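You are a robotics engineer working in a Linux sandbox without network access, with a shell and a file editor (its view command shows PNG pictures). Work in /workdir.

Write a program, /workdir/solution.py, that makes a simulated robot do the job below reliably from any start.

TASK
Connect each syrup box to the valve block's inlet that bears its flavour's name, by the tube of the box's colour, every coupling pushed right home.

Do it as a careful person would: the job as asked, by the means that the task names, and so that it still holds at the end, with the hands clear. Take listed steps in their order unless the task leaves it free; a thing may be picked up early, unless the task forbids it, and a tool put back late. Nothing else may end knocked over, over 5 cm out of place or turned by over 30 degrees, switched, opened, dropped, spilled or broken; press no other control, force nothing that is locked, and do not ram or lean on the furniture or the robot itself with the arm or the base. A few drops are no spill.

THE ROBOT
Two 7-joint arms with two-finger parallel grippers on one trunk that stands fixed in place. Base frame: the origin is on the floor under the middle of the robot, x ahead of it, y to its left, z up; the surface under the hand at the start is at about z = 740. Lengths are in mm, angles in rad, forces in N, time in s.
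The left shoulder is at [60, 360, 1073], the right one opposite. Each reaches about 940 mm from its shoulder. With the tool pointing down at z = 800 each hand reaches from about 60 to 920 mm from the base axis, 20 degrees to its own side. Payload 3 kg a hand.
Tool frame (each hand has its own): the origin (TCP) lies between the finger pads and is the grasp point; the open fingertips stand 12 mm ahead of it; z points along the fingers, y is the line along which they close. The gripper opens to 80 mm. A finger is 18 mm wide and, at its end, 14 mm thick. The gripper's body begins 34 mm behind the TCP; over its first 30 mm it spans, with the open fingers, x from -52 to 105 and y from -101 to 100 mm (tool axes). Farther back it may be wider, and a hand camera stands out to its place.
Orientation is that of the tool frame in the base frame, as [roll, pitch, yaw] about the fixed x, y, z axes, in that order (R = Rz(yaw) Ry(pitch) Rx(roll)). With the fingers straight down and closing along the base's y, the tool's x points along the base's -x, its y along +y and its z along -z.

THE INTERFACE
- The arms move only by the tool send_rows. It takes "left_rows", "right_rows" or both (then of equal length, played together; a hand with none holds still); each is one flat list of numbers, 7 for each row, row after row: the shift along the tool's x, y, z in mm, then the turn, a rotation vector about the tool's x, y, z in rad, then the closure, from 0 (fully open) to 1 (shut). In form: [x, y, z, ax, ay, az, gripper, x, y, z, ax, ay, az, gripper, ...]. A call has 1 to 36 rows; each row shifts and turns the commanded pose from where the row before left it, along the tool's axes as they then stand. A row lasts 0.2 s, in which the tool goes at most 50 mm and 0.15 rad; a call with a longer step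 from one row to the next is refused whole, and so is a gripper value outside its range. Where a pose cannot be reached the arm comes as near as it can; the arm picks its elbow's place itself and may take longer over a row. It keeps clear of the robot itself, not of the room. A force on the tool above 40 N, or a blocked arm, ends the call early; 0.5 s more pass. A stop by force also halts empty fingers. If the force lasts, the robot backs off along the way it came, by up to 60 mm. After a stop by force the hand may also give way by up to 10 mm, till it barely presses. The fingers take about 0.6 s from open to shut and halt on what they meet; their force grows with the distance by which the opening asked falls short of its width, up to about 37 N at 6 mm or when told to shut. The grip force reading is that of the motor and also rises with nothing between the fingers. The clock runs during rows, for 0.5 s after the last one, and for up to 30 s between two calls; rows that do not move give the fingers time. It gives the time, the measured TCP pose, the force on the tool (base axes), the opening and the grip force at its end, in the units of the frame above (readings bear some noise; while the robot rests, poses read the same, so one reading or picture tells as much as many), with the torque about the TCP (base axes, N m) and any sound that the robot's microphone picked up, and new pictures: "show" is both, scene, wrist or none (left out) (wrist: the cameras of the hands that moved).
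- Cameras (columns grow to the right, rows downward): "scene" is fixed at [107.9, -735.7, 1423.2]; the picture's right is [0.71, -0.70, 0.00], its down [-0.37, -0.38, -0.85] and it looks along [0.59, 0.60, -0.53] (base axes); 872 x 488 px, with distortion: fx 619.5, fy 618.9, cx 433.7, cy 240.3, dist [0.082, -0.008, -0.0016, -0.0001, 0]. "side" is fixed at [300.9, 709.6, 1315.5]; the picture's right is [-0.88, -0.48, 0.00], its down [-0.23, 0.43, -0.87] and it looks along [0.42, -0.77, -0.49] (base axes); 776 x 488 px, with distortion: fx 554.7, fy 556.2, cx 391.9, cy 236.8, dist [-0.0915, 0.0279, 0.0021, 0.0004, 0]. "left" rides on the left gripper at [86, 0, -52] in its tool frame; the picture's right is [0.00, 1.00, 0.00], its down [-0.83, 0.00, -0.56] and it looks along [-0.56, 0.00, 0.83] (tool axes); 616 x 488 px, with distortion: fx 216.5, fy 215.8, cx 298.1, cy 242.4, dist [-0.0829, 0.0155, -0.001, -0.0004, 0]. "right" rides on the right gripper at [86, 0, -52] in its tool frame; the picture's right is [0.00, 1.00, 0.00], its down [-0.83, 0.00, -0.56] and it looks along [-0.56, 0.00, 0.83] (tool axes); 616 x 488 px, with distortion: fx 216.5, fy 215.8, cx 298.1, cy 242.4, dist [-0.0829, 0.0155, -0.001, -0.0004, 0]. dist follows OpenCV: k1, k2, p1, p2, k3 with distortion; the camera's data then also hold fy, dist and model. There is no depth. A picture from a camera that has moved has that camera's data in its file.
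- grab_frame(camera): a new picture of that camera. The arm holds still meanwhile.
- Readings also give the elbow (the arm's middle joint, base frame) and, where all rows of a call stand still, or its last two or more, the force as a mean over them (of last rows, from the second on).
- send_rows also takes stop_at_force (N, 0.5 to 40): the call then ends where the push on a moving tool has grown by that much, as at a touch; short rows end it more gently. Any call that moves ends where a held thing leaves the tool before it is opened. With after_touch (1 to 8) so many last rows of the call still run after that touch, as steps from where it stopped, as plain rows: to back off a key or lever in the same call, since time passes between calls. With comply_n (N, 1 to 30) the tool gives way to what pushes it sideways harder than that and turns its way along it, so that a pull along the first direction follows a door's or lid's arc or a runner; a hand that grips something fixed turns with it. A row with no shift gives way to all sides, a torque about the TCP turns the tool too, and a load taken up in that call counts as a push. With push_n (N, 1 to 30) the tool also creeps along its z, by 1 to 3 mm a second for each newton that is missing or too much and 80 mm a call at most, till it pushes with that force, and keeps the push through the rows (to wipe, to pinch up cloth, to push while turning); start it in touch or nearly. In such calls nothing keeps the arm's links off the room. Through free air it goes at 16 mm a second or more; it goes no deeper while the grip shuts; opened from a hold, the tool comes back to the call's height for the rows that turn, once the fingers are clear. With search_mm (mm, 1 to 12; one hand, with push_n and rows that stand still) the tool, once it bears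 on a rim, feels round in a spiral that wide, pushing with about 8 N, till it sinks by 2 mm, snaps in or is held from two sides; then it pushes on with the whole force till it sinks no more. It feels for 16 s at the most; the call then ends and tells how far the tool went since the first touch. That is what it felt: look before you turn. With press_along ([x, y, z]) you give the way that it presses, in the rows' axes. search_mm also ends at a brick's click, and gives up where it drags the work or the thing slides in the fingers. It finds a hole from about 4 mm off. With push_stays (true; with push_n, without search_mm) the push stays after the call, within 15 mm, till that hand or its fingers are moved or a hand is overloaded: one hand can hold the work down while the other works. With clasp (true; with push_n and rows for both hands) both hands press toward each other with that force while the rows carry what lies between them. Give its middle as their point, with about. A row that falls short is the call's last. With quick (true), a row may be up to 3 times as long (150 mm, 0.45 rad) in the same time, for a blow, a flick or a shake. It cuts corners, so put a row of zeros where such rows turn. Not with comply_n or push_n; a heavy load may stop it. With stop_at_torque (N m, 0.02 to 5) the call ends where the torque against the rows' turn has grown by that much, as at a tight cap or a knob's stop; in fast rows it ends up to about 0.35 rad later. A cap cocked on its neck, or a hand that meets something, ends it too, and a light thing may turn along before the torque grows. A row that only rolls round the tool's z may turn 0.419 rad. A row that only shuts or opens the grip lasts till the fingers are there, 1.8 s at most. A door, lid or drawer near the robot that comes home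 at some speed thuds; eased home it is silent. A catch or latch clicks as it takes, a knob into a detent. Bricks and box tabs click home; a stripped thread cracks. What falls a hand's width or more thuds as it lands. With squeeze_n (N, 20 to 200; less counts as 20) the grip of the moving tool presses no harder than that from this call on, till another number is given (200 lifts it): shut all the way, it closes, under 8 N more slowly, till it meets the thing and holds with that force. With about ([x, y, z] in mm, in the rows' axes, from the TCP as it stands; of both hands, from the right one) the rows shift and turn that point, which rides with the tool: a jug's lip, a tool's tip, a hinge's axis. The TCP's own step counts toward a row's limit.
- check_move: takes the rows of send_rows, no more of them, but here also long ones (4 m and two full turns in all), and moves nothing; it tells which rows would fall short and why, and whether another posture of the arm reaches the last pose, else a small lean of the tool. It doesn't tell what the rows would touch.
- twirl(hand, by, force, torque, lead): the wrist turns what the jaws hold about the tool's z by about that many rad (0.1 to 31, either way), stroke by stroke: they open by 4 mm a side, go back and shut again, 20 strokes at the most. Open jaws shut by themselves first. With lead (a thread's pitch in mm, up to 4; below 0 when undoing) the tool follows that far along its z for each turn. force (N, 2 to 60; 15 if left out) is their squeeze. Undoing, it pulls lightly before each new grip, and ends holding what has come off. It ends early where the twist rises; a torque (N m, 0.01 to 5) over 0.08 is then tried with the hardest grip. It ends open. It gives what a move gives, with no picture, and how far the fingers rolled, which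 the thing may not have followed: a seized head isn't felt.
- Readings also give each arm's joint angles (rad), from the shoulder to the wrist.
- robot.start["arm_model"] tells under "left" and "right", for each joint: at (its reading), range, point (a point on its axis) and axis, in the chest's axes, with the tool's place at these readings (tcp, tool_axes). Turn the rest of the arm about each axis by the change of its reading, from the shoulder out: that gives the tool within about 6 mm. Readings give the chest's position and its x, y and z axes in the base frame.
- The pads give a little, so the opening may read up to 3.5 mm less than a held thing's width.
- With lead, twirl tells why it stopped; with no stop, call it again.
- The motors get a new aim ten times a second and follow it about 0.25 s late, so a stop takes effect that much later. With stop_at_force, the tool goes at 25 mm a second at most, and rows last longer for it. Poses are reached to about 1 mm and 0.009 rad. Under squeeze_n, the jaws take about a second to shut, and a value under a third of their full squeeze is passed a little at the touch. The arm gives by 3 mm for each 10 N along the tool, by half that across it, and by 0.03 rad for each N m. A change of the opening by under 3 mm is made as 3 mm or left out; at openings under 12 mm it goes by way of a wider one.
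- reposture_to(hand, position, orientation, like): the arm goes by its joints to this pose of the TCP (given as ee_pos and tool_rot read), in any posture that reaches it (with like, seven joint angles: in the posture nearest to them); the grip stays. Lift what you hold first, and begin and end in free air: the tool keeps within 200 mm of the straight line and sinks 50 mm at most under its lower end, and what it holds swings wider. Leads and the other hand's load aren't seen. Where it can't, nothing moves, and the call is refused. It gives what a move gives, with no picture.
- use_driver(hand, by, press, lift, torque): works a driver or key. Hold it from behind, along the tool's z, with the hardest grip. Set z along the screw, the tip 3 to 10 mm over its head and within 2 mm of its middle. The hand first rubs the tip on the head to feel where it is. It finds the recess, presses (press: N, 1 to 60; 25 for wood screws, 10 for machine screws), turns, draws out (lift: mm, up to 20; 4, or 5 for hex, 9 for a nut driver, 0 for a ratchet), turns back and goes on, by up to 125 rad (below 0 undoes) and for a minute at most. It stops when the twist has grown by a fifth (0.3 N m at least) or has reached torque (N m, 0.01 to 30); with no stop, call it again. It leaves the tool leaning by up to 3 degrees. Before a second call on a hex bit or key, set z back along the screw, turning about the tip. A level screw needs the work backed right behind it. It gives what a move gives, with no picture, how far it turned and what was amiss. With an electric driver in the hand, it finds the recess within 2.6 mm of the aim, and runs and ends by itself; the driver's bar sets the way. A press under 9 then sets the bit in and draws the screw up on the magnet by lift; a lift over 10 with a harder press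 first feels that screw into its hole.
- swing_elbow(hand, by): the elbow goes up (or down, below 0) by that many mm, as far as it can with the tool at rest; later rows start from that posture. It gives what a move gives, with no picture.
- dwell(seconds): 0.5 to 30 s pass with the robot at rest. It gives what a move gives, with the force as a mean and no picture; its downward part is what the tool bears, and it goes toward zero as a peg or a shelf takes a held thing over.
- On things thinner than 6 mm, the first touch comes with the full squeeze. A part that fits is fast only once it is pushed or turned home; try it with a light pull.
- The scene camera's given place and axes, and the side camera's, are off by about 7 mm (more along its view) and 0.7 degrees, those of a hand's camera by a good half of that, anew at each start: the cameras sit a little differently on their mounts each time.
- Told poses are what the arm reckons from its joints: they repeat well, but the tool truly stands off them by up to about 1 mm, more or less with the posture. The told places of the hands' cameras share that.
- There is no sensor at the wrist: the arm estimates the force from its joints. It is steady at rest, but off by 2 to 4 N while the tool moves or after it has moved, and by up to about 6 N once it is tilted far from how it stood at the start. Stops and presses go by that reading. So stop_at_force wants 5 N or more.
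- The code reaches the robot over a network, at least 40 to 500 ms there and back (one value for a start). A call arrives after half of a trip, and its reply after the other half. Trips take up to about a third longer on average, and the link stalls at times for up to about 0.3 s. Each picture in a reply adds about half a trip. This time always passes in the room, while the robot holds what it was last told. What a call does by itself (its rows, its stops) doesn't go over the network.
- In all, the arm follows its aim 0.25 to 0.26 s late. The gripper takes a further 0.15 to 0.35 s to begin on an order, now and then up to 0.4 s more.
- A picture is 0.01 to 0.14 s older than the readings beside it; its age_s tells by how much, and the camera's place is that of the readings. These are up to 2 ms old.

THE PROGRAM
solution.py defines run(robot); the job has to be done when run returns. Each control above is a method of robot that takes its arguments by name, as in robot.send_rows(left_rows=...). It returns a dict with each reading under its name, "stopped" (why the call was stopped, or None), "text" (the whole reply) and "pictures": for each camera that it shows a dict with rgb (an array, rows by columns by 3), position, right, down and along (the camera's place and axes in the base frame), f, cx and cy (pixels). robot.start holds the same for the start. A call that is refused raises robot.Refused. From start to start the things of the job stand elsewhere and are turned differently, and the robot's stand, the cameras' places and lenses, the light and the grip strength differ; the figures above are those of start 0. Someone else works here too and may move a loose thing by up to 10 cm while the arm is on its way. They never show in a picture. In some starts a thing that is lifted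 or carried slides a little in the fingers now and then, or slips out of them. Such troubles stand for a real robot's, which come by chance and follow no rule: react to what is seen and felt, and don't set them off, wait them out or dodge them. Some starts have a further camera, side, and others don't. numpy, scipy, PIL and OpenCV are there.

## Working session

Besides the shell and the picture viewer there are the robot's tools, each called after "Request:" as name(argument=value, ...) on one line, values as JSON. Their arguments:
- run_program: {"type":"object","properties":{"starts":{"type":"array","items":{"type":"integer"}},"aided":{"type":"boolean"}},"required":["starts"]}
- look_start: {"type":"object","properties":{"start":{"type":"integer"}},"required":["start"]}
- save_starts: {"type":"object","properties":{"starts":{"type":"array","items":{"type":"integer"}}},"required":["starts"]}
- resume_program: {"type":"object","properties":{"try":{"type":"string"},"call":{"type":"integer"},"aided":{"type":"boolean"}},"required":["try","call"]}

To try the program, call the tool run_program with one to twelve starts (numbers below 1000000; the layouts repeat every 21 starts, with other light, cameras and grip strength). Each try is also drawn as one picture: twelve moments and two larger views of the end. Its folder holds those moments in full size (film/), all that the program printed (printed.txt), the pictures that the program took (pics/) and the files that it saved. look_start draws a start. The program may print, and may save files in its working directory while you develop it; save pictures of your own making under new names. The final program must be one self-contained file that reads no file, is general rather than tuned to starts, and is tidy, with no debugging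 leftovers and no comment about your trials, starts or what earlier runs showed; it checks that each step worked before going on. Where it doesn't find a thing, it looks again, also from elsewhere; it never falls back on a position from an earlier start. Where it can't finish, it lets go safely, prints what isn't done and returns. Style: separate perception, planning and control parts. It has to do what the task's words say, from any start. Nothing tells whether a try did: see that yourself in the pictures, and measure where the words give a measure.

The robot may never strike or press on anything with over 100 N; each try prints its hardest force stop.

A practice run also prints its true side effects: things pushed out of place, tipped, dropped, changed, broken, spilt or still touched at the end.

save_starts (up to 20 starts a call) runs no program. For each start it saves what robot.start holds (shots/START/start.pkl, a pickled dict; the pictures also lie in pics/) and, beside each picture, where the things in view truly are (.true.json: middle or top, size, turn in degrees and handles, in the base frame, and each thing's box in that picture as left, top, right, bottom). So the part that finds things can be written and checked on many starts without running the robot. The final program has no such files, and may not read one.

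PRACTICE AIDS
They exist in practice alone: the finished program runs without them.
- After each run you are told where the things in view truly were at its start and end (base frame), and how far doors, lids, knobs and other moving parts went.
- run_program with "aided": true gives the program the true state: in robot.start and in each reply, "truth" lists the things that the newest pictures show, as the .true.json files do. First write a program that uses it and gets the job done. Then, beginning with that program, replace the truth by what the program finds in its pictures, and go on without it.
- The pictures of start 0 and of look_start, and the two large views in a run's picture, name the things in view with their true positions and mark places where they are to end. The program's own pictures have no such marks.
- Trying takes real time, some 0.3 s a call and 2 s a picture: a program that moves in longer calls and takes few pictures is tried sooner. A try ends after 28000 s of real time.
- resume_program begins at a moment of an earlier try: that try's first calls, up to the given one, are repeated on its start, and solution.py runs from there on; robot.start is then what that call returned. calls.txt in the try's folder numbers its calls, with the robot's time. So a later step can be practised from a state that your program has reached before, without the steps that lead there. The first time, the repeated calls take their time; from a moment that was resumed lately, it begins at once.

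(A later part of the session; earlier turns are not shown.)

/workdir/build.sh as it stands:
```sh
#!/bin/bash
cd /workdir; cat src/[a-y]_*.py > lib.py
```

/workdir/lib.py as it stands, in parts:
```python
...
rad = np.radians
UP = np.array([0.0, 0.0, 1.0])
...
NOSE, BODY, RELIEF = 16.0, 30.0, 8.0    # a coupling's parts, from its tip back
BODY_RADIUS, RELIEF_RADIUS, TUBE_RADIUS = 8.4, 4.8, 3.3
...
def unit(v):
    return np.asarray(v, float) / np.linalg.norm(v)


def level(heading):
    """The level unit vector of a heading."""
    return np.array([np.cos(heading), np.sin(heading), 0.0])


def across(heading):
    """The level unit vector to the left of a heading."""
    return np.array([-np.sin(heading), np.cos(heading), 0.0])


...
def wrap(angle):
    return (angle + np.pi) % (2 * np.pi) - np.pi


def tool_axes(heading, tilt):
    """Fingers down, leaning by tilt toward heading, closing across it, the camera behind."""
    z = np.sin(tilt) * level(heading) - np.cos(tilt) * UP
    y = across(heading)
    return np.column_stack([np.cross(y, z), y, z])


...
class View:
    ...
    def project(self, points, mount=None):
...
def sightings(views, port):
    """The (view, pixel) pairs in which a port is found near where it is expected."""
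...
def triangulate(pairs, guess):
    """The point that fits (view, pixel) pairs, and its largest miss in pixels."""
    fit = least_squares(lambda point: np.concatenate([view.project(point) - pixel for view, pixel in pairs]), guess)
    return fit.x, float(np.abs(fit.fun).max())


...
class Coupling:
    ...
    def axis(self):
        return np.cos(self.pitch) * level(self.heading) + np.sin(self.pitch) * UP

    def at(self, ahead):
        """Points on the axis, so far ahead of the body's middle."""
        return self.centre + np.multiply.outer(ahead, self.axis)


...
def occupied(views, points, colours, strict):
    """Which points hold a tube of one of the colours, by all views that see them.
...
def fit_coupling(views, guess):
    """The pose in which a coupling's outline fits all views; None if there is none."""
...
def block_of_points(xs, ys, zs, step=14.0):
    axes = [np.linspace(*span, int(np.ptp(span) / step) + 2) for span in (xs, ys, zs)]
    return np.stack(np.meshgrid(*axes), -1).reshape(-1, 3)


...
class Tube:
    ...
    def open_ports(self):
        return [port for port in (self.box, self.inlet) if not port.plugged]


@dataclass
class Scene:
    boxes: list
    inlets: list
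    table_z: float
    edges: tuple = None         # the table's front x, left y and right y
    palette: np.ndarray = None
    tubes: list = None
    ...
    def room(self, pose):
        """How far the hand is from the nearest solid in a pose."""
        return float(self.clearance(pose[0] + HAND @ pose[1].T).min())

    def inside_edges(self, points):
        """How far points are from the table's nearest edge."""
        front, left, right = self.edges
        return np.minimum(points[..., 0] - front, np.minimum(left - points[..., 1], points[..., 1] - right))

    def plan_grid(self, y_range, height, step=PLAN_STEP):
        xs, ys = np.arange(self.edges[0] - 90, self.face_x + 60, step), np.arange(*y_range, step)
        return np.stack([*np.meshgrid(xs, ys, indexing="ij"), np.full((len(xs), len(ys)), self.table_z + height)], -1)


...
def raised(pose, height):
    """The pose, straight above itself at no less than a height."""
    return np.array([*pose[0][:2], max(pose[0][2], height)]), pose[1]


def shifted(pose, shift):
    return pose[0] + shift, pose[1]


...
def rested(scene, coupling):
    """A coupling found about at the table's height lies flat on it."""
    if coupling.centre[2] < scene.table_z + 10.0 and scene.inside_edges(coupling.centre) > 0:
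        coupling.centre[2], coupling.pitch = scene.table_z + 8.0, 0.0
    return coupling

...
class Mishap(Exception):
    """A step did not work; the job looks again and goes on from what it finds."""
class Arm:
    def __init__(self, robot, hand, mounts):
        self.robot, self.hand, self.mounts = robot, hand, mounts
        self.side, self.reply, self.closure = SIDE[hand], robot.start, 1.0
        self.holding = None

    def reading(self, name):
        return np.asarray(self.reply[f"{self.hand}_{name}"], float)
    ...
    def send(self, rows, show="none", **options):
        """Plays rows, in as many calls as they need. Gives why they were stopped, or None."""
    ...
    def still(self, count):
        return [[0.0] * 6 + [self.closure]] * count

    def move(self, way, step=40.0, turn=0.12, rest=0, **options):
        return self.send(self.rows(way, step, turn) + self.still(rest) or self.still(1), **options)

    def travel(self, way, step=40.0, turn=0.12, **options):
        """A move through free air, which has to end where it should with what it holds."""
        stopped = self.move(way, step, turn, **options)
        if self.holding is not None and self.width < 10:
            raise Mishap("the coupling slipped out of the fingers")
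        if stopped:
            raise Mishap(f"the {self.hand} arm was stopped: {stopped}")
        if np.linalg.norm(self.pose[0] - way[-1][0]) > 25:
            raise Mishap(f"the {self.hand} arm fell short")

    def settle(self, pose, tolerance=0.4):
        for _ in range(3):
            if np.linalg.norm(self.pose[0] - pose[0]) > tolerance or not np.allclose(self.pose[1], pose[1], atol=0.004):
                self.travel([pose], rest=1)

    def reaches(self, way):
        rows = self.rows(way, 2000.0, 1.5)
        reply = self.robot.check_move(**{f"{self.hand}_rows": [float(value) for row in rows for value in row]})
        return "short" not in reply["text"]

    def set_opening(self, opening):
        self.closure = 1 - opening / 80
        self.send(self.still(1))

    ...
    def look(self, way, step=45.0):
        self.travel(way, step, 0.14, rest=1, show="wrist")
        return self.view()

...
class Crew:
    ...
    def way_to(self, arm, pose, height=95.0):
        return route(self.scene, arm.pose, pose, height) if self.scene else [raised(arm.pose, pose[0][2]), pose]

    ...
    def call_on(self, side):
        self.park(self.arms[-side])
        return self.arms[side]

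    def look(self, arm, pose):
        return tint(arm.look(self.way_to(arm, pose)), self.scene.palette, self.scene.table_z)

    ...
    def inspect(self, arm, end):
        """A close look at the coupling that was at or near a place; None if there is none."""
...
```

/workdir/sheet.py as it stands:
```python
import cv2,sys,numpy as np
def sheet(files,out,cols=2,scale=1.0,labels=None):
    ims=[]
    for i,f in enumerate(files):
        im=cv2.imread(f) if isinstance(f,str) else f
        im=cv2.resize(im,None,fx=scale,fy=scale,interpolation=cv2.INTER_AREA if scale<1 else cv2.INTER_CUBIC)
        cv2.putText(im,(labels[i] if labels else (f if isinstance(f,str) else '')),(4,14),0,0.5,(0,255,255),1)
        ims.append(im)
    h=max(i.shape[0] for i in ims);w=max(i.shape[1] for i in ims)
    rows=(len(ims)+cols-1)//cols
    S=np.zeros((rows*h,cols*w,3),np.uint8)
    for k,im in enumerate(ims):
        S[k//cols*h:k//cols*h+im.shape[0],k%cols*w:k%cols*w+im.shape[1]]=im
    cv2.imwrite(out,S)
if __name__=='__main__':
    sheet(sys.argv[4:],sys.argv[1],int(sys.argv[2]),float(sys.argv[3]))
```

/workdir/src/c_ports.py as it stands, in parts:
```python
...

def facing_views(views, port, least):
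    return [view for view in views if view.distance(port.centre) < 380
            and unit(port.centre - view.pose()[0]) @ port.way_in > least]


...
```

```bash
cd /workdir; cat > src/g_grasps.py <<'EOF'

# ---------------------------------------------------------------------------------------------
# Planning: how to get at a coupling
# ---------------------------------------------------------------------------------------------

PLUG_TILT = rad(30)
GRIP_BACK, GRIP_OVER = 11.0, 8.5    # the TCP behind the middle of the held body, and over its axis
SIDE_OPENING, END_OPENING, TUBE_OPENING = 25.0, 42.0, 17.0


@dataclass
class Sight:
    """A coupling from close by, with what lies round it."""
    coupling: Coupling
    views: list
    others: list

    def crowded(self, scene, points, strict=False):
        colours = [colour for colour in range(len(scene.palette)) if colour != self.coupling.colour]
        return occupied(self.views, points, colours, strict)

    def gap_to_couplings(self, points):
        """How far points are, seen from above, from the sides of the other couplings."""
        axes = np.array([other.at(np.arange(-19.0, 30.0, 6.0)) for other in self.others]).reshape(-1, 3)
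        return np.linalg.norm(points[..., None, :2] - axes[:, :2], axis=-1).min(-1, initial=1e3) - BODY_RADIUS


def plug_grasp(coupling):
    """The grasp by the body's sides from which a coupling can be pushed home."""
    axes = tool_axes(coupling.heading, PLUG_TILT + coupling.pitch)
    return coupling.at(-GRIP_BACK) + GRIP_OVER * np.cross(coupling.axis, across(coupling.heading)), axes


def end_grasp(coupling, turn, tilt=0.0, reach=0.0):
    """A grasp by the body's two end faces, the fingertips lying over the nose and the relief.

    It needs no room beside the coupling. The hand's heading is the coupling's plus turn, about a
    right angle. With reach, the middle of the fingertips stays that far short of the coupling.
    """
    axes = Rotation.from_rotvec(-coupling.pitch * across(coupling.heading)).as_matrix()
    axes = axes @ tool_axes(coupling.heading + turn, tilt)
    return coupling.centre + axes @ np.array([reach, 0.0, -17.0]), axes


def end_grasps(scene, coupling):
    """The end grasps that have room, as (turn, tilt, reach), the plainest first."""
    rated = []
    for square, skew, (tilt, reach) in product((-90, 90), (0, -7, 7, -14, 14, -21, 21),
                                               ((0, 0), (10, 0), (20, 0), (26, 3), (30, 5), (33, 7))):
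        grasp = rad(square + skew), rad(tilt), float(reach)
        heading = abs(wrap(coupling.heading + grasp[0]))
        if heading < rad(115) and scene.room(end_grasp(coupling, *grasp)) > (2.0 if reach else 5.0):
            rated.append((2.5 * abs(skew) + tilt + 3 * reach + 12 * heading, grasp))
    return [grasp for _, grasp in sorted(rated)]


def footprint(coupling, ahead, aside, height=0.0, step=2.5):
    """Points round a coupling: a span along it, a span to its left, a height over its axis."""
    local = block_of_points(ahead, aside, (height, height), step)[::2]
    return coupling.centre + local @ np.array([level(coupling.heading), across(coupling.heading), UP])


def under_fingers(coupling, height=0.0):
    reach = SIDE_OPENING / 2 + 15
    return np.concatenate([footprint(coupling, (-24, 8), aside, height) for aside in ((-reach, -9), (9, reach))])


def under_camera(coupling, height=0.0):
    return footprint(coupling, (-135, -90), (-32, 32), height, 4.0)


def hindrance(scene, sight):
    """What keeps the hand from grasping a coupling to plug it; None if nothing does."""
    coupling = sight.coupling
    if coupling.pitch > rad(3):
        return "its nose points up"
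    if scene.room(plug_grasp(coupling)) < 3:
        return "it is too near the row"
    if (sight.crowded(scene, under_fingers(coupling, -4.5)).sum() > 3
            or any(sight.crowded(scene, under_fingers(coupling, height), strict=True).sum() > 5 for height in (6, 14, 24))
            or sight.gap_to_couplings(under_fingers(coupling)).min() < 0):
        return "there is no room for the fingers"
    if (sight.gap_to_couplings(under_camera(coupling)).min() < 0
            or any(sight.crowded(scene, under_camera(coupling, height), strict=True).sum() > 5 for height in (16, 26, 36))):
        return "there is no room for the camera"
    return None


def free_places(scene, sight, side, allowed, tried):
    """Where to lay a coupling so that it can be grasped to plug, the best first.

    side is the way along the row that its nose is to point; allowed says which centres will do.
    With each place comes whether tubes next to it have to be pushed aside.
    """
    start = sight.coupling
    grid = scene.plan_grid((start.centre[1] - 330, start.centre[1] + 330), TUBE_RADIUS, 3.0)
    aloft = np.any([sight.crowded(scene, grid + height * UP, strict=True) for height in range(18, 54, 6)], axis=0)
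    to_tubes = 3.0 * ndimage.distance_transform_edt(~sight.crowded(scene, grid))
    to_loops = 3.0 * ndimage.distance_transform_edt(~aloft) if aloft.any() else np.full(aloft.shape, 1e3)
    to_couplings = sight.gap_to_couplings(grid)

    def gap(distances, points):
        index = np.clip(np.rint((points[:, :2] - grid[0, 0, :2]) / 3).astype(int), 0, np.array(distances.shape) - 1)
        return distances[index[:, 0], index[:, 1]].min()

    rated = []
    for centre in grid[::2, ::5].reshape(-1, 3) + (8.0 - TUBE_RADIUS) * UP:
        shift, inside = centre - start.centre, scene.inside_edges(centre)
        if inside < 40 or centre[0] > scene.face_x - 112 or not allowed(centre):
            continue
        place = Coupling(start.colour, centre, side * (np.pi / 2 - np.clip(shift[0] / 300, -0.25, 0.25)))
        body, fingers, camera = footprint(place, (-22, 28), (-8, 8), step=4), footprint(place, (-26, 14), (-28, 28), step=4), under_camera(place)
        spare = gap(to_tubes, fingers)
        cost = (0.4 * abs(shift[0]) + max(0.4 * side * shift[1], -1.5 * side * shift[1]) + 1.5 * max(85 - inside, 0)
                + 4 * max(12 - spare, 0) + (spare < 6) * (25 + 6 * max(80 - inside, 0)) + 30 * max(7 - gap(to_tubes, body), 0)
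                + 12 * max(12 - gap(to_couplings, fingers), 0) + 15 * max(10 - gap(to_couplings, camera), 0)
                + 100 * (gap(to_loops, fingers) < 6) + 100 * (gap(to_loops, camera) < 6)
                + 80 * sum(np.linalg.norm(centre - earlier) < 35 for earlier in tried))
        rated.append((cost, len(rated), place, spare < 6))
    return ((place, tight) for _, _, place, tight in sorted(rated) if scene.room(plug_grasp(place)) > 14)


def rake_pose(point, tilt):
    """The shut fingers, leaning toward the row, with their lowest corner at a point."""
    axes = tool_axes(0.0, tilt)
    return point - axes @ np.array([9.0, 0.0, 12.0]), axes


def plug_axes(port, roll):
    """The tool's axes for plugging a port, rolled about the coupling's own axis."""
    return Rotation.from_rotvec(roll * port.way_in).as_matrix() @ tool_axes(port.heading, PLUG_TILT)
EOF
python - <<'EOF'
p='/workdir/src/h_arm.py'; s=open(p).read()
s=s.replace('''        self.holding = None

    def reading''','''        self.held_width = None      # the opening at which the fingers hold something
        self.tip = None             # the held coupling's tip in the tool frame
        self.way_down = None        # the pose in which what is held can be let go

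    def reading''')
s=s.replace('''        if self.holding is not None and self.width < 10:
            raise Mishap("the coupling slipped out of the fingers")
        if stopped:
            raise Mishap(f"the {self.hand} arm was stopped: {stopped}")
        if np.linalg.norm(self.pose[0] - way[-1][0]) > 25:
            raise Mishap(f"the {self.hand} arm fell short")
''','''        self.check_hold()
        if stopped:
            raise Mishap(f"the {self.hand} arm was stopped: {stopped}")
        if np.linalg.norm(self.pose[0] - way[-1][0]) > 25:
            raise Mishap(f"the {self.hand} arm fell short")

    def check_hold(self):
        if self.held_width is not None and self.width < 0.6 * self.held_width:
            self.held_width = None
            raise Mishap("the tube slipped out of the fingers")

    def draw(self, goal):
        """A slow move that drags a tube. Where the tube catches, it eases off and tries from aside."""
        for aside in ([-20, 0, 15], [-30, 0, 40], [15, 0, 30], [-45, 0, 60]):
            back = unit(self.pose[0] - goal[0] + 1e-6)
            stopped = self.move([goal], 10.0, 0.05, stop_at_force=10.0)
            self.check_hold()
            if not stopped:
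                return
            print("  the tube caught", self.pose[0].round(), self.force)
            self.travel([shifted(self.pose, 20 * back), shifted(self.pose, 20 * back + aside)], 10.0)
        raise Mishap("the tube is caught on something")
''')
open(p,'w').write(s)
EOF
cat > src/j_hands.py <<'EOF'

# ---------------------------------------------------------------------------------------------
# Control: handling couplings
# ---------------------------------------------------------------------------------------------

class Fitter(Crew):
    def grip(self, arm, sight, grasp_of, opening, widths):
        """Takes the coupling by the grasp that grasp_of makes of it, after a last look from just above."""
        arm.closure = 1 - opening / 80
        view = self.look(arm, shifted(grasp_of(sight.coupling), 65 * UP))
        coupling = fit_coupling(sight.views + [view], sight.coupling)
        alone = coupling and fit_coupling([view, view], coupling)
        if not alone or alone.misfit > 0.25 or np.linalg.norm(coupling.centre - sight.coupling.centre) > 5:
            raise Mishap("the coupling is no longer where it was")
        coupling = rested(self.scene, coupling)
        pose = grasp_of(coupling)
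        arm.travel([shifted(pose, 22 * UP)], 20.0, rest=1)
        arm.settle(shifted(pose, 22 * UP), 0.8)
        arm.move([pose], 4.0, stop_at_force=11.0, rest=1)
        print("   grip", (arm.pose[0] - pose[0]).round(1), arm.force, end=" ")
        if arm.pose[0][2] < pose[0][2] + 2.8:
            arm.set_opening(0.0)
        print(arm.width)
        if not widths[0] < arm.width < widths[1]:
            self.let_go(arm, opening)
            return None
        arm.held_width, arm.way_down = arm.width, (pose, opening)
        return coupling

    def let_go(self, arm, opening):
        arm.held_width = None
        arm.set_opening(opening)
        arm.travel([shifted(arm.pose, 30 * UP)], 8.0)

    def lower(self, arm, pose):
        """Carries what is held over the other tubes to a place on the table. Tells if it got down there."""
        over = max(arm.pose[0][2], pose[0][2] + 40)
        arm.travel([raised(arm.pose, over)], 10.0)
        arm.draw(shifted(pose, 40 * UP))
        arm.move([shifted(pose, 0.5 * UP)], 5.0, stop_at_force=8.0)
        return arm.pose[0][2] < pose[0][2] + 3

    def relocate(self, arm, sight, place, tight):
        """Moves a coupling by its end faces, pushing tubes aside with it where the place is tight."""
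        for turn, tilt, reach in end_grasps(self.scene, sight.coupling)[:12]:
            goal = end_grasp(place, np.sign(turn) * np.pi / 2, min(tilt, rad(15)), reach)
            if arm.reaches(self.way_to(arm, end_grasp(sight.coupling, turn, tilt, reach)) + [goal]):
                break
        else:
            raise Mishap("there is no way to get at the coupling")
        print(f"  moving it to {place.centre[:2].round()} {tight} by {np.degrees([turn, tilt]).round()}")
        if not self.grip(arm, sight, lambda found: end_grasp(found, turn, tilt, reach), END_OPENING, (25.0, 38.0)):
            return sight.coupling
        if self.lower(arm, goal) and tight:
            strokes = [shifted(goal, aside * across(place.heading) + UP) for aside in (27, -27, 0)]
            arm.travel(strokes, 8.0)
        self.let_go(arm, END_OPENING)
        return place

    def fetch(self, arm, tube, end, side, allowed, take=True):
        """Brings a loose end to an allowed place and, with take, grasps it there to plug it."""
        tried, fumbled = [], False
        for _ in range(7):
            sight = self.inspect(arm, end)
            if sight is None:
                raise Mishap("the coupling is not where it was expected")
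            end = tube.note(end, sight.coupling)
            trouble = "the fingers missed it" if fumbled else hindrance(self.scene, sight)
            print(f"  coupling {tube.colour} at {end.centre.round(1)}, heading {np.degrees(end.heading):.0f} pitch {np.degrees(end.pitch):.0f}: {trouble}")
            if allowed(end.centre) and not take:
                return
            if allowed(end.centre) and not trouble and arm.reaches(self.way_to(arm, plug_grasp(end))):
                held = self.grip(arm, sight, plug_grasp, SIDE_OPENING, (13.0, 17.0))
                if held:
                    arm.tip = (held.at(BODY / 2 + NOSE) - arm.pose[0]) @ arm.pose[1] * [1, 0, 1]
                    return
                fumbled = True
                continue
            place, tight = next(free_places(self.scene, sight, side, allowed, tried), (None, False))
            if place is None:
                raise Mishap("there is no place to lay the coupling")
            end, fumbled = tube.note(end, self.relocate(arm, sight, place, tight)), False
            tried.append(place.centre)
        raise Mishap("the coupling could not be freed")

    def lift_out(self, arm, side):
        """Draws the held tube out lengthwise from under all else, till it hangs free."""
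        x, y, z = self.scene.face_x - 150, arm.pose[0][1] + side * 90, self.scene.table_z
        outward = tool_axes(side * np.pi / 2, PLUG_TILT)
        arm.travel([shifted(arm.pose, 25 * UP)], 10.0)
        arm.draw((np.array([x, y, z + 150]), outward))
        arm.draw((np.array([x, y, z + 590]), outward))

    def lay_out(self, arm, side, port):
        """Sets the hanging end down on the given side of a port, and lays the tube toward the port."""
        z, x = self.scene.table_z, self.scene.face_x - 150
        inward = tool_axes(-side * np.pi / 2, PLUG_TILT)
        top = np.array([x, port.centre[1] + side * 340, z + 590])
        arm.travel([((arm.pose[0] + top) / 2, tool_axes(0.0, PLUG_TILT)), (top, inward)], 20.0, 0.08, rest=8)
        self.spy(1)
        arm.travel([(top - 80 * UP, inward)], 15.0)
        self.spy(1)
        arm.travel([(np.array([x, port.centre[1] + side * 70, z + 150]), inward)], 18.0)
        self.spy(1)
        arm.way_down = plug_grasp(Coupling(0, np.array([x, port.centre[1] + side * 70, z + 8]), -side * np.pi / 2)), SIDE_OPENING

    def spy(self, n):
        pass

    def locate(self, arm, port):
        """Measures a port again from either side of it, past the held tube."""
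        axes = tool_axes(port.heading, PLUG_TILT)
        nearer = np.sign((arm.pose[0] - port.centre) @ across(port.heading))
        views = []
        for offset in (55 * nearer, -55 * nearer):
            place = port.centre - 95 * port.way_in + offset * across(port.heading) + 80 * UP
            place[1] = arm.side * max(arm.side * place[1], -165)
            views.append(arm.look(self.way_to(arm, (place, axes), 130.0), 25.0))
        pairs = sightings(views, port)
        if len(pairs) < 2:
            raise Mishap("the port is not where it was")
        centre, miss = triangulate(pairs, port.centre)
        print(f"  port off by {(centre - port.centre).round(1)}, {miss:.2f} px")
        port.centre = centre

    def plug(self, arm, port):
        """Feels the held coupling into a port, pushes it till it snaps, and tries it with a light pull."""
        self.locate(arm, port)

        def pose(depth):
            return port.centre + depth * port.way_in - axes @ arm.tip, axes

        def depth():
            return float((arm.pose[0] - pose(0)[0]) @ port.way_in)

        def nudge(shift, rest=2):
            arm.send([[*axes.T @ shift, 0, 0, 0, 1.0]] + arm.still(rest))
            print(f"   d {depth():.1f} off {(arm.pose[0] - pose(depth())[0]).round(1)} F {(arm.force - free).round(1)} {'snap' in arm.reply['text']}")

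        for roll in (0, 7, 14, 20):
            axes = plug_axes(port, -arm.side * rad(roll))
            if arm.reaches([pose(-30), pose(NOSE + 15)]):
                break
        else:
            raise Mishap("the port is out of reach")
        print("   roll", roll)
        arm.look([shifted(pose(-40), 25 * UP), pose(-30)], 20.0)
        arm.travel([pose(-7)], 8.0, rest=1)
        arm.settle(pose(-7))
        free = arm.force
        arm.send(arm.still(3), push_n=8.0, search_mm=4.0, press_along=[float(v) for v in axes.T @ port.way_in])
        print('   search', [l for l in arm.reply['text'].split('\n') if not l.startswith(('left', 'right', 'time', 'chest'))])
        nudge(np.zeros(3))
        if depth() < 7.5:
            arm.travel([pose(-20)], 8.0)
            raise Mishap("the coupling did not find the hole")
        for push in (4.0, 4.0, 3.0, 3.0, 3.0):
            load = arm.force - free
            aside = load - (load @ port.way_in) * port.way_in
            nudge(push * port.way_in + 0.12 * aside)
            if "snap" in arm.reply["text"]:
                break
        nudge(-(3.0 - 0.35 * (arm.force - free) @ port.way_in) * port.way_in)
        if (arm.force - free) @ port.way_in < 2.5:
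            arm.travel([pose(-20)], 8.0)
            raise Mishap("the coupling did not hold")
        nudge(2.5 * port.way_in, 0)
        port.plugged = True
        self.let_go(arm, SIDE_OPENING)
EOF
python - <<'EOF'
p='/workdir/src/f_scene.py'; s=open(p).read()
s=s.replace('''        return [port for port in (self.box, self.inlet) if not port.plugged]
''','''        return [port for port in (self.box, self.inlet) if not port.plugged]

    @property
    def outer_end(self):
        return max(self.ends, key=lambda end: self.side * end.centre[1])

    def note(self, old, new):
        self.ends = [new if end is old else end for end in self.ends]
        return new
''')
open(p,'w').write(s)
EOF
cat > src/k_job.py <<'EOF'

# ---------------------------------------------------------------------------------------------
# The job
# ---------------------------------------------------------------------------------------------

class Job(Fitter):
    def order(self):
        """First the tube whose inlet is farthest from the arm on its box's side, then from the block outward."""
        first = min(self.scene.tubes, key=lambda tube: tube.side * tube.inlet.centre[1])
        return sorted(self.scene.tubes, key=lambda tube: (tube is not first, abs(tube.box.centre - self.scene.middle)[1]))

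    def beyond_loops(self, tubes, side, centre):
        """How far a place is, along the row, from the span between the ports of some tubes."""
        return min((side * (centre[1] - port.centre[1]) for tube in tubes for port in (tube.box, tube.inlet)), default=np.inf)

    def keep_in_reach(self, earlier, later):
        """Draws the outer ends of the later tubes out from where the earlier ones will hang."""
        for tube in later:
            def beyond(centre):
                return self.beyond_loops(earlier, tube.side, centre)
            if tube.ends and len(tube.open_ports) == 2 and beyond(tube.outer_end.centre) < 190:
                self.fetch(self.call_on(tube.side), tube, tube.outer_end, tube.side, lambda centre: beyond(centre) > 110, take=False)

    def expect_tail(self, tube, port, side):
        centre = np.array([self.scene.face_x - 150, port.centre[1] + side * 420, self.scene.table_z + 8])
        tube.ends = [Coupling(tube.colour, centre, side * np.pi / 2)]

    def plug_first(self, tube, earlier):
        arm = self.call_on(tube.side)
        self.fetch(arm, tube, tube.outer_end, tube.side, lambda centre: self.beyond_loops(earlier, tube.side, centre) > 100)
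        if earlier:
            self.lift_out(arm, tube.side)
            self.lay_out(arm, tube.side, tube.inlet)
            self.plug(arm, tube.inlet)
            self.expect_tail(tube, tube.inlet, tube.side)
        else:
            arm.travel([shifted(arm.pose, 30 * UP)], 10.0)
            self.plug(arm, tube.box)
            self.expect_tail(tube, tube.box, -tube.side)

    def plug_second(self, tube):
        port = tube.open_ports[0]
        side = tube.side if port is tube.box else -tube.side
        anchor = tube.inlet if port is tube.box else tube.box
        arm = self.call_on(side)
        self.fetch(arm, tube, tube.ends[0], side, lambda centre: np.linalg.norm(centre - anchor.centre) < 500)
        arm.travel([shifted(arm.pose, 30 * UP)], 10.0)
        self.plug(arm, port)
        tube.ends = []
EOF
./build.sh
cat > dev.py <<'EOF'
import sys,os,pickle,time,traceback,builtins
sys.path.insert(0,'/workdir')
import lib
from lib import *
np.set_printoptions(precision=1,suppress=True,linewidth=200)
class Spy:
    def __init__(s,robot,n=0): s._r=robot; s.n=n; s.start=robot.start; s.t=robot.start['time']; s.Refused=robot.Refused; s.last=robot.start
    def __getattr__(s,k):
        f=getattr(s._r,k)
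        def g(*a,**kw):
            s.n+=1; r=f(*a,**kw)
            if 'time' in r and k!='check_move': s.t=r['time']; s.last=r
            if r.get('stopped') and not kw.get('stop_at_force') and not kw.get('search_mm'): print('   STOP',s.n,r['stopped'])
            return r
        return g
KEYS=('held_width','tip','way_down','closure')
def begin(robot,state=None):
    n=0
    if state: st=pickle.load(open(state,'rb')); n=st['n']
    spy=Spy(robot,n); job=Job(spy)
    if state:
        job.mounts.update(st['mounts']); job.scene=st['scene']
        for k,a in job.arms.items():
            if isinstance(st['arms'][k],dict): a.__dict__.update(st['arms'][k])
    def pr(*a,**k): builtins.print(f'[{spy.n} {spy.t:.0f}s]',*a,flush=True,**k)
    lib.print=pr
    job.spy=lambda n: spy.grab_frame(camera='scene')
    def save():
        pickle.dump(dict(n=spy.n,mounts=job.mounts,scene=job.scene,arms={k:{q:getattr(a,q) for q in KEYS} for k,a in job.arms.items()}),open(f'state{spy.n}.pkl','wb')); lib.print('saved')
    return spy,job,save
def truth(spy,word):
    T=spy.grab_frame(camera='scene').get('truth',[])
    print('    T',[t['centre'] for t in T if word in t['name'] and 'coupling' in t['name']])
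EOF
cat > solution.py <<'EOF'
import sys; sys.path.insert(0,'/workdir')
from dev import *
def run(robot):
    spy,job,save=begin(robot,'/workdir/runs/012_start0/state23.pkl')
    order=job.order()
    for i,tube in enumerate(order[:2]):
        lib.print('== tube',tube.colour)
        job.keep_in_reach(order[:i+1],order[i+1:]); save()
        job.plug_first(tube,order[:i]); save()
        job.plug_second(tube); save()
EOF
```

```text
(no output)
```

Request:
resume_program(try="012_start0", call=23, aided=true)

```text
start 0: the program crashed; ended at 236 s after 66 calls; force stops 0; side effects: w lime tube a is still touched; picture: runs/014_start0/film.png
truly, at the start (base frame, mm): red tube middle [730.0, 8.0, 744.0]; red coupling middle [718.0, 281.0, 748.0], turned 100.0 degrees; red coupling middle [769.0, -263.0, 748.0], turned 71.0 degrees; yellow tube middle [654.0, -217.0, 744.0]; yellow coupling middle [610.0, 52.0, 748.0], turned 9.0 degrees; yellow coupling middle [711.0, -484.0, 748.0], turned 50.0 degrees; green tube middle [773.0, -106.0, 744.0]; green coupling middle [749.0, 167.0, 748.0], turned 91.0 degrees; green coupling middle [794.0, -379.0, 748.0], turned 15.0 degrees; blue tube middle [698.0, -114.0, 744.0]; blue coupling middle [702.0, 160.0, 748.0], turned 43.0 degrees; blue coupling middle [711.0, -387.0, 748.0], turned 48.0 degrees; purple tube middle [649.0, 3.0, 744.0]; purple coupling middle [635.0, 276.0, 748.0], turned 17.0 degrees; purple coupling middle [643.0, -271.0, 748.0], turned -95.0 degrees; tonic syrup box middle [880.0, 190.0, 840.0], turned -90.0 degrees
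truly, at the end (base frame, mm): red tube middle [711.0, 199.0, 744.0]; red coupling middle [734.0, 472.0, 749.0], turned 161.0 degrees; red coupling middle [708.0, -74.0, 749.0], turned 41.0 degrees; yellow tube middle [625.0, -69.0, 744.0]; yellow coupling middle [597.0, 203.0, 749.0], turned 8.0 degrees; yellow coupling middle [675.0, -339.0, 749.0], turned -170.0 degrees; green tube middle [670.0, -29.0, 782.0]; green coupling middle [712.0, 26.0, 863.0], turned -26.0 degrees; green coupling middle [781.0, -221.0, 748.0], turned -167.0 degrees; blue tube middle [697.0, -114.0, 744.0]; blue coupling middle [696.0, 160.0, 749.0], turned -1.0 degrees; blue coupling middle [711.0, -387.0, 749.0], turned -178.0 degrees; purple tube middle [635.0, -42.0, 746.0]; purple coupling middle [640.0, 233.0, 749.0], turned 4.0 degrees; purple coupling middle [621.0, -315.0, 748.0], turned -150.0 degrees; lime syrup box middle [880.0, 80.0, 840.0], turned -90.0 degrees
[23 62s] == tube 2
[27 72s]   coupling 1 at [610.5  49.2 748.7], heading 90 pitch 0: None
[28 72s]   moving it to [597. 199.] False by [-90.   0.]
[34 87s]    grip [-0.8 -0.3  0.2] [-0.6 -0.6  0.8] [35 89s] 27.7
[43 109s]   coupling 1 at [597.3 199.8 748.7], heading 92 pitch 0: None
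[47 124s]   coupling 4 at [ 641.6 -265.9  748.7], heading -97 pitch 0: there is no room for the fingers
[48 124s]   moving it to [ 621. -311.] False by [90.  0.]
[52 137s]    grip [-0.4 -0.7 -0.7] [ 0.1 -1.3  0.5] [53 139s] 27.7
[61 154s]   coupling 4 at [ 621.5 -309.4  748.7], heading -94 pitch 0: None
[61 154s] saved
[65 170s]   coupling 2 at [749.6 164.4 748.7], heading 93 pitch 0: it is too near the row
[66 170s]   moving it to [633. 419.] False by [-90.  20.]
[70 183s]    grip [-0.4  0.7 -0.5] [-0.2 -2.7  0.4] [71 184s] 27.7
[73 189s]   the tube caught [727. 196. 806.] [-0.5 -6.4 -0.7]
[81 213s]   coupling 2 at [632.9 419.6 748.7], heading 108 pitch 0: None
[85 226s]    grip [ 0.4 -0.3  0.1] [-0.6 -1.1  0.7] [86 227s] 14.8
Traceback (most recent call last):
  File "solution.py", line 9, in run
    job.plug_first(tube,order[:i]); save()
    ~~~~~~~~~~~~~~^^^^^^^^^^^^^^^^
  File "/workdir/lib.py", line 1267, in plug_first
    self.plug(arm, tube.box)
    ~~~~~~~~~^^^^^^^^^^^^^^^
  File "/workdir/lib.py", line 1188, in plug
    self.locate(arm, port)
    ~~~~~~~~~~~^^^^^^^^^^^
  File "/workdir/lib.py", line 1181, in locate
    raise Mishap("the port is not where it was")
lib.Mishap: the port is not where it was
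```

```bash
cd /workdir; ls runs/014_start0/pics | tail -6; python -c "
from sheet import sheet
import glob,os
fs=sorted(glob.glob('runs/014_start0/pics/*.png'),key=lambda f:int(os.path.basename(f).split('_')[0]))[-2:]
sheet(fs+['runs/014_start0/film/'+f for f in sorted(os.listdir('runs/014_start0/film'))[-4:]],'view/a.jpg',2,1.0)
"
```

```text
111_left.json
111_left.png
117_left.json
117_left.png
118_left.json
118_left.png
```

View /workdir/view/a.jpg

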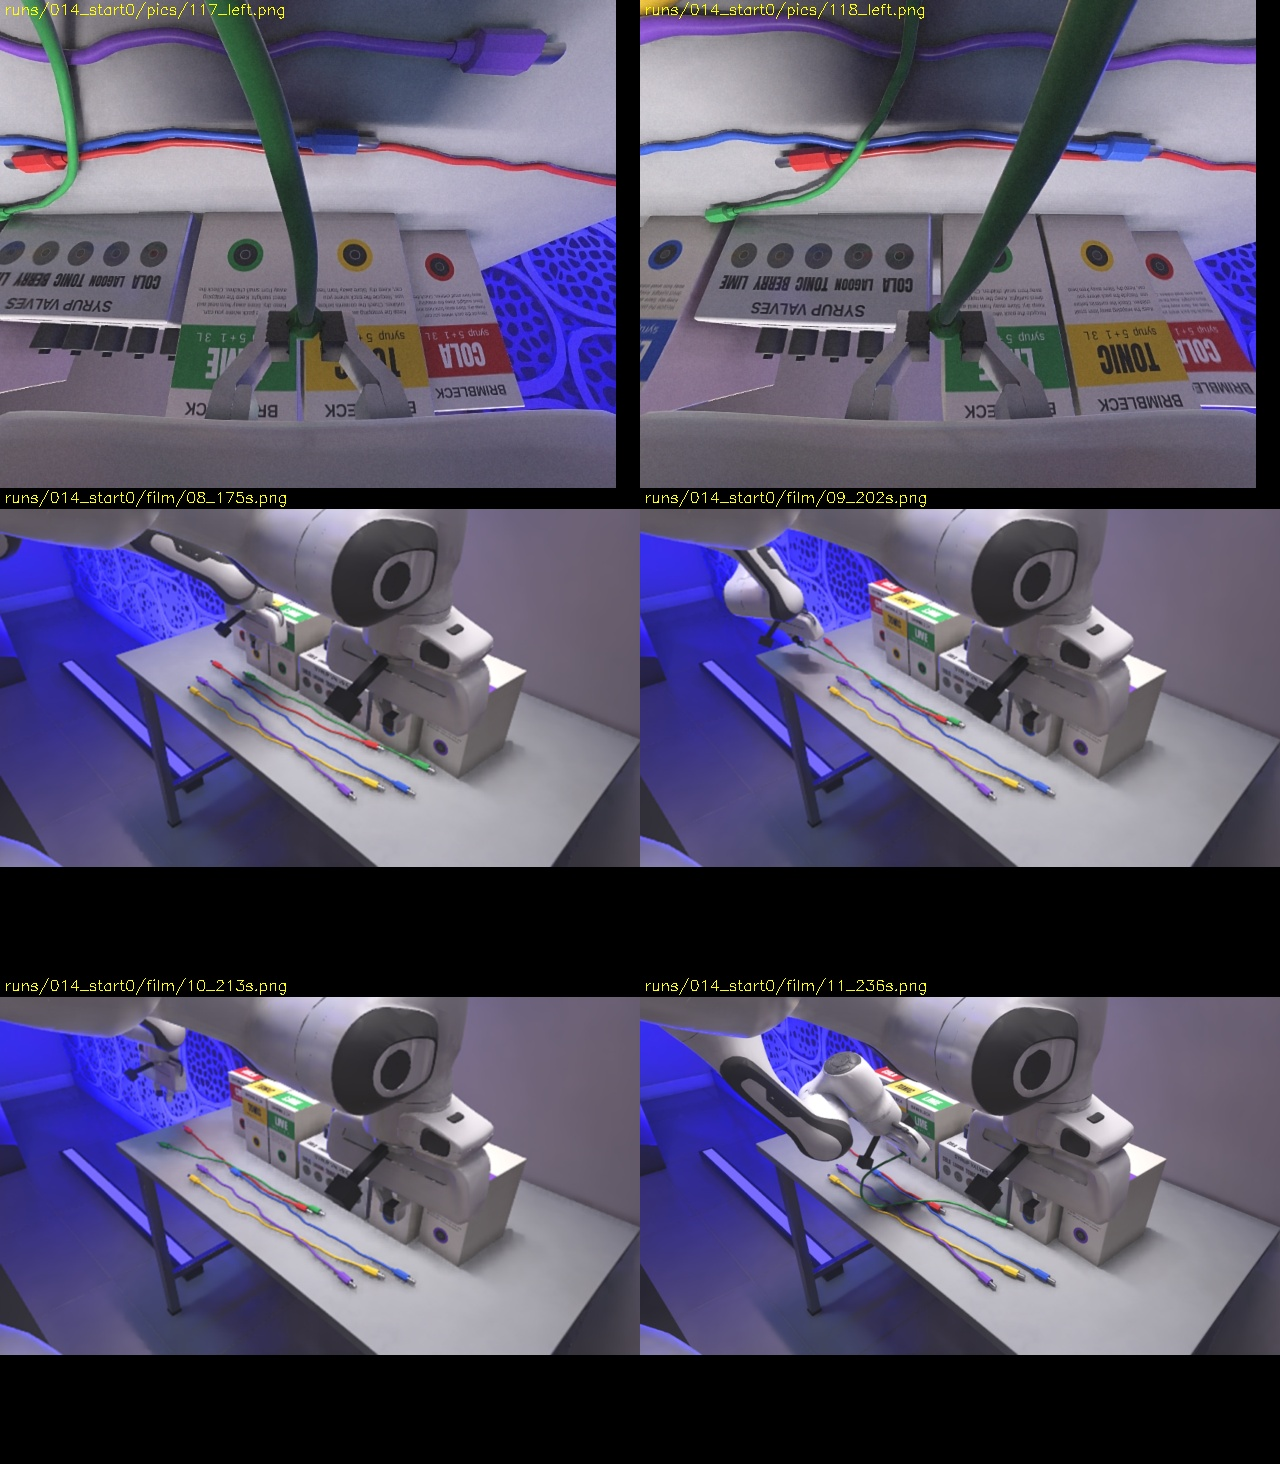

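```bash
cd /workdir; python - <<'EOF'
def sub(p,a,b):
    s=open(p).read(); assert a in s,(p,a); open(p,'w').write(s.replace(a,b))
g='src/g_grasps.py'
sub(g,'PLUG_TILT = rad(30)\nGRIP_BACK, GRIP_OVER = 11.0, 8.5','PLUG_TILT = rad(27.5)\nGRIP_BACK, GRIP_OVER = 12.0, 8.5')
sub(g,'''    if (sight.gap_to_couplings(under_camera(coupling)).min() < 0
            or any(sight.crowded(scene, under_camera(coupling, height), strict=True).sum() > 5 for height in (16, 26, 36))):
''','''    if any(sight.crowded(scene, under_camera(coupling, height), strict=True).sum() > 5 for height in (20, 28, 36)):
''')
sub(g,'''        cost = (0.4 * abs(shift[0]) + max(0.4 * side * shift[1], -1.5 * side * shift[1]) + 1.5 * max(85 - inside, 0)
                + 4 * max(12 - spare, 0) + (spare < 6) * (25 + 6 * max(80 - inside, 0)) + 30 * max(7 - gap(to_tubes, body), 0)
                + 12 * max(12 - gap(to_couplings, fingers), 0) + 15 * max(10 - gap(to_couplings, camera), 0)
''','''        cost = (0.5 * abs(shift[0]) + max(0.6 * side * shift[1], -1.2 * side * shift[1]) + 1.5 * max(85 - inside, 0)
                + 2 * max(12 - spare, 0) + (spare < 6) * (15 + 6 * max(80 - inside, 0)) + 25 * max(7 - gap(to_tubes, body), 0)
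                + 1.5 * max(6 - gap(to_couplings, fingers), 0) + 15 * (gap(to_couplings, camera) < 0)
''')
j='src/j_hands.py'
sub(j,'''        over = max(arm.pose[0][2], pose[0][2] + 40)
        arm.travel([raised(arm.pose, over)], 10.0)
        arm.draw(shifted(pose, 40 * UP))
''','''        arm.travel([raised(arm.pose, pose[0][2] + 55)], 10.0)
        arm.draw(shifted(pose, 55 * UP))
''')
sub(j,'''    def lift_out(self, arm, side):
        """Draws the held tube out lengthwise from under all else, till it hangs free."""
        x, y, z = self.scene.face_x - 150, arm.pose[0][1] + side * 90, self.scene.table_z
        outward = tool_axes(side * np.pi / 2, PLUG_TILT)
        arm.travel([shifted(arm.pose, 25 * UP)], 10.0)
        arm.draw((np.array([x, y, z + 150]), outward))
        arm.draw((np.array([x, y, z + 590]), outward))
''','''    def lift_out(self, arm, side, lane, y):
        """Draws the held tube out along its lane from under all else, till it hangs free."""
        outward = tool_axes(side * np.pi / 2, PLUG_TILT)
        arm.travel([shifted(arm.pose, 25 * UP)], 10.0)
        for back, height in ((120, 120), (120, 200), (50, 300), (50, 590)):
            arm.draw((np.array([np.clip(lane, self.scene.edges[0] + 70, self.scene.face_x - back), y, self.scene.table_z + height]), outward))
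''')
s=open(j).read()
a=s.index('    def locate(self'); b=s.index('    def plug(self')
s=s[:a]+'''    def locate(self, arm, port):
        """Measures a port again, from where the held tube does not hide it."""
        axes = tool_axes(port.heading, PLUG_TILT)
        nearer = np.sign((arm.pose[0] - port.centre) @ across(port.heading))
        views = []
        for offset in np.array([80, 125, 45, -80]) * nearer:
            place = port.centre - 95 * port.way_in + offset * across(port.heading) + 70 * UP
            if arm.side * place[1] > -165:
                views.append(arm.look(self.way_to(arm, (place, axes), 120.0), 25.0))
                pairs = sightings(views, port)
                if pairs:
                    centre = at_height(*pairs[0], port.centre)
                    print(f"  port off by {(centre - port.centre).round(1)}")
                    if len(pairs) > 1:
                        port.centre = triangulate(pairs, port.centre)[0]
                    if len(pairs) > 1 or np.linalg.norm(centre - port.centre) < 2.5:
                        return
        raise Mishap("the port is not where it was")

'''+s[b:]
open(j,'w').write(s)
sub('src/c_ports.py','''def facing_views(''','''def at_height(view, pixel, guess):
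    """The point at the height of guess that a pixel shows."""
    fit = least_squares(lambda xy: view.project([*xy, guess[2]]) - pixel, guess[:2])
    return np.array([*fit.x, guess[2]])


def facing_views(''')
k='src/k_job.py'
sub(k,'''            self.lift_out(arm, tube.side)
''','''            lane = min(tube.ends, key=lambda end: tube.side * end.centre[1]).centre[0]
            short = max(200 - self.beyond_loops(earlier, tube.side, arm.pose[0]), 0)
            self.lift_out(arm, tube.side, lane, arm.pose[0][1] + tube.side * short)
''')
EOF
./build.sh; sed -i "s#runs/012_start0/state23.pkl#runs/014_start0/state61.pkl#" solution.py; sed -i 's/job.keep_in_reach(order\[:i+1\],order\[i+1:\]); save()/i and job.keep_in_reach(order[:i+1],order[i+1:]); save()/' solution.py; cat solution.py; sed -n 58,64p runs/014_start0/calls.txt
```

```text
import sys; sys.path.insert(0,'/workdir')
from dev import *
def run(robot):
    spy,job,save=begin(robot,'/workdir/runs/014_start0/state61.pkl')
    order=job.order()
    for i,tube in enumerate(order[:2]):
        lib.print('== tube',tube.colour)
        i and job.keep_in_reach(order[:i+1],order[i+1:]); save()
        job.plug_first(tube,order[:i]); save()
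        job.plug_second(tube); save()
58 148.8 s send_rows
59 150.6 s send_rows
60 152.5 s send_rows
61 154.5 s send_rows
62 162.5 s send_rows
63 166.1 s send_rows
64 168.0 s send_rows
```

Request:
resume_program(try="014_start0", call=61, aided=true)

```text
start 0: the program crashed; ended at 274 s after 53 calls; force stops 0; side effects: none; picture: runs/015_start0/film.png
truly, at the start (base frame, mm): red tube middle [730.0, 8.0, 744.0]; red coupling middle [718.0, 281.0, 748.0], turned 100.0 degrees; red coupling middle [769.0, -263.0, 748.0], turned 71.0 degrees; yellow tube middle [654.0, -217.0, 744.0]; yellow coupling middle [610.0, 52.0, 748.0], turned 9.0 degrees; yellow coupling middle [711.0, -484.0, 748.0], turned 50.0 degrees; green tube middle [773.0, -106.0, 744.0]; green coupling middle [749.0, 167.0, 748.0], turned 91.0 degrees; green coupling middle [794.0, -379.0, 748.0], turned 15.0 degrees; blue tube middle [698.0, -114.0, 744.0]; blue coupling middle [702.0, 160.0, 748.0], turned 43.0 degrees; blue coupling middle [711.0, -387.0, 748.0], turned 48.0 degrees; purple tube middle [649.0, 3.0, 744.0]; purple coupling middle [635.0, 276.0, 748.0], turned 17.0 degrees; purple coupling middle [643.0, -271.0, 748.0], turned -95.0 degrees; tonic syrup box middle [880.0, 190.0, 840.0], turned -90.0 degrees
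truly, at the end (base frame, mm): red tube middle [716.0, 65.0, 745.0]; red coupling middle [720.0, 339.0, 749.0], turned -2.0 degrees; red coupling middle [725.0, -209.0, 749.0], turned -176.0 degrees; yellow tube middle [625.0, -69.0, 744.0]; yellow coupling middle [597.0, 203.0, 749.0], turned 7.0 degrees; yellow coupling middle [675.0, -339.0, 749.0], turned -170.0 degrees; green tube middle [671.0, -55.0, 761.0]; green coupling middle [782.0, 80.0, 792.0], turned -144.0 degrees; green coupling middle [780.0, -262.0, 749.0], turned -141.0 degrees; blue tube middle [698.0, -114.0, 744.0]; blue coupling middle [702.0, 160.0, 749.0], turned 0.0 degrees; blue coupling middle [711.0, -387.0, 749.0], turned 174.0 degrees; purple tube middle [635.0, -42.0, 746.0]; purple coupling middle [636.0, 232.0, 749.0], turned 1.0 degrees; purple coupling middle [619.0, -315.0, 749.0], turned 175.0 degrees; lagoon syrup box middle [880.0, -280.0, 840.0], turned -90.0 degrees
[61 154s] == tube 2
[61 154s] saved
[65 166s]   coupling 2 at [750.  164.4 748.7], heading 93 pitch 0: it is too near the row
[66 166s]   moving it to [669. 329.] False by [-90.  20.]
[72 181s]    grip [-0.1  0.2  0.4] [ 1.3 -1.5  1.2] [73 183s] 27.7
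[75 188s]   the tube caught [726. 195. 820.] [-0.3 -6.8 -1.2]
[83 209s]   coupling 2 at [669.3 329.9 748.7], heading 105 pitch 0: None
[90 225s]    grip [-0.1  0.   0.3] [ 1.1 -1.2  1.9] [91 227s] 14.8
[93 232s]   port off by [ 0.2 -0.1  0. ]
[94 232s]    roll 0
[100 246s]    search ['the left tool went since the first touch: [5.3, 0.3, 0.2]', 'stopped in row 3 (left hand): it sank and bears again, or is held from two sides; the commanded pose is now the measured one']
[101 247s]    d 12.9 off [ 0.  -0.5  0.2] F [-1.9 -0.5 -2.1] False
[102 248s]    d 13.7 off [ 0.  -0.6  0.4] F [-13.2   1.8   0.1] False
[103 250s]    d 18.0 off [ 0.  -0.7  0.3] F [-11.4   1.5   0.5] True
[104 252s]    d 16.9 off [ 0.  -0.1  0.4] F [ 8.2 -1.5 -4.3] False
[105 252s]    d 16.9 off [ 0.  -0.1  0.5] F [-1.1 -0.1 -1.9] False
[107 255s] saved
[114 273s]   coupling 2 at [ 777.4 -257.3  751.5], heading -58 pitch -6: it is too near the row
Traceback (most recent call last):
  File "solution.py", line 10, in run
    job.plug_second(tube); save()
    ~~~~~~~~~~~~~~~^^^^^^
  File "/workdir/lib.py", line 1283, in plug_second
    self.fetch(arm, tube, tube.ends[0], side, lambda centre: np.linalg.norm(centre - anchor.centre) < 500)
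    ~~~~~~~~~~^^^^^^^^^^^^^^^^^^^^^^^^^^^^^^^^^^^^^^^^^^^^^^^^^^^^^^^^^^^^^^^^^^^^^^^^^^^^^^^^^^^^^^^^^^^^
  File "/workdir/lib.py", line 1146, in fetch
    end, fumbled = tube.note(end, self.relocate(arm, sight, place, tight)), False
                                  ~~~~~~~~~~~~~^^^^^^^^^^^^^^^^^^^^^^^^^^
  File "/workdir/lib.py", line 1114, in relocate
    raise Mishap("there is no way to get at the coupling")
lib.Mishap: there is no way to get at the coupling
```

```bash
cd /workdir; cat > last.py <<'EOF'
# last.py RUN n_pics n_film [scale]
from sheet import sheet
import glob,os,sys
D='runs/'+sys.argv[1]; a,b=int(sys.argv[2]),int(sys.argv[3]); sc=float(sys.argv[4]) if len(sys.argv)>4 else 1.0
fs=sorted(glob.glob(D+'/pics/*.png'),key=lambda f:int(os.path.basename(f).split('_')[0]))
fs=fs[len(fs)-a:]; fl=sorted(glob.glob(D+'/film/*.png')); fl=fl[len(fl)-b:]
sheet(fs+fl,'view/a.jpg',2 if sc>0.8 else 3,sc,[os.path.basename(f) for f in fs+fl])
EOF
python last.py 015_start0 2 2
```

```text
(no output)
```

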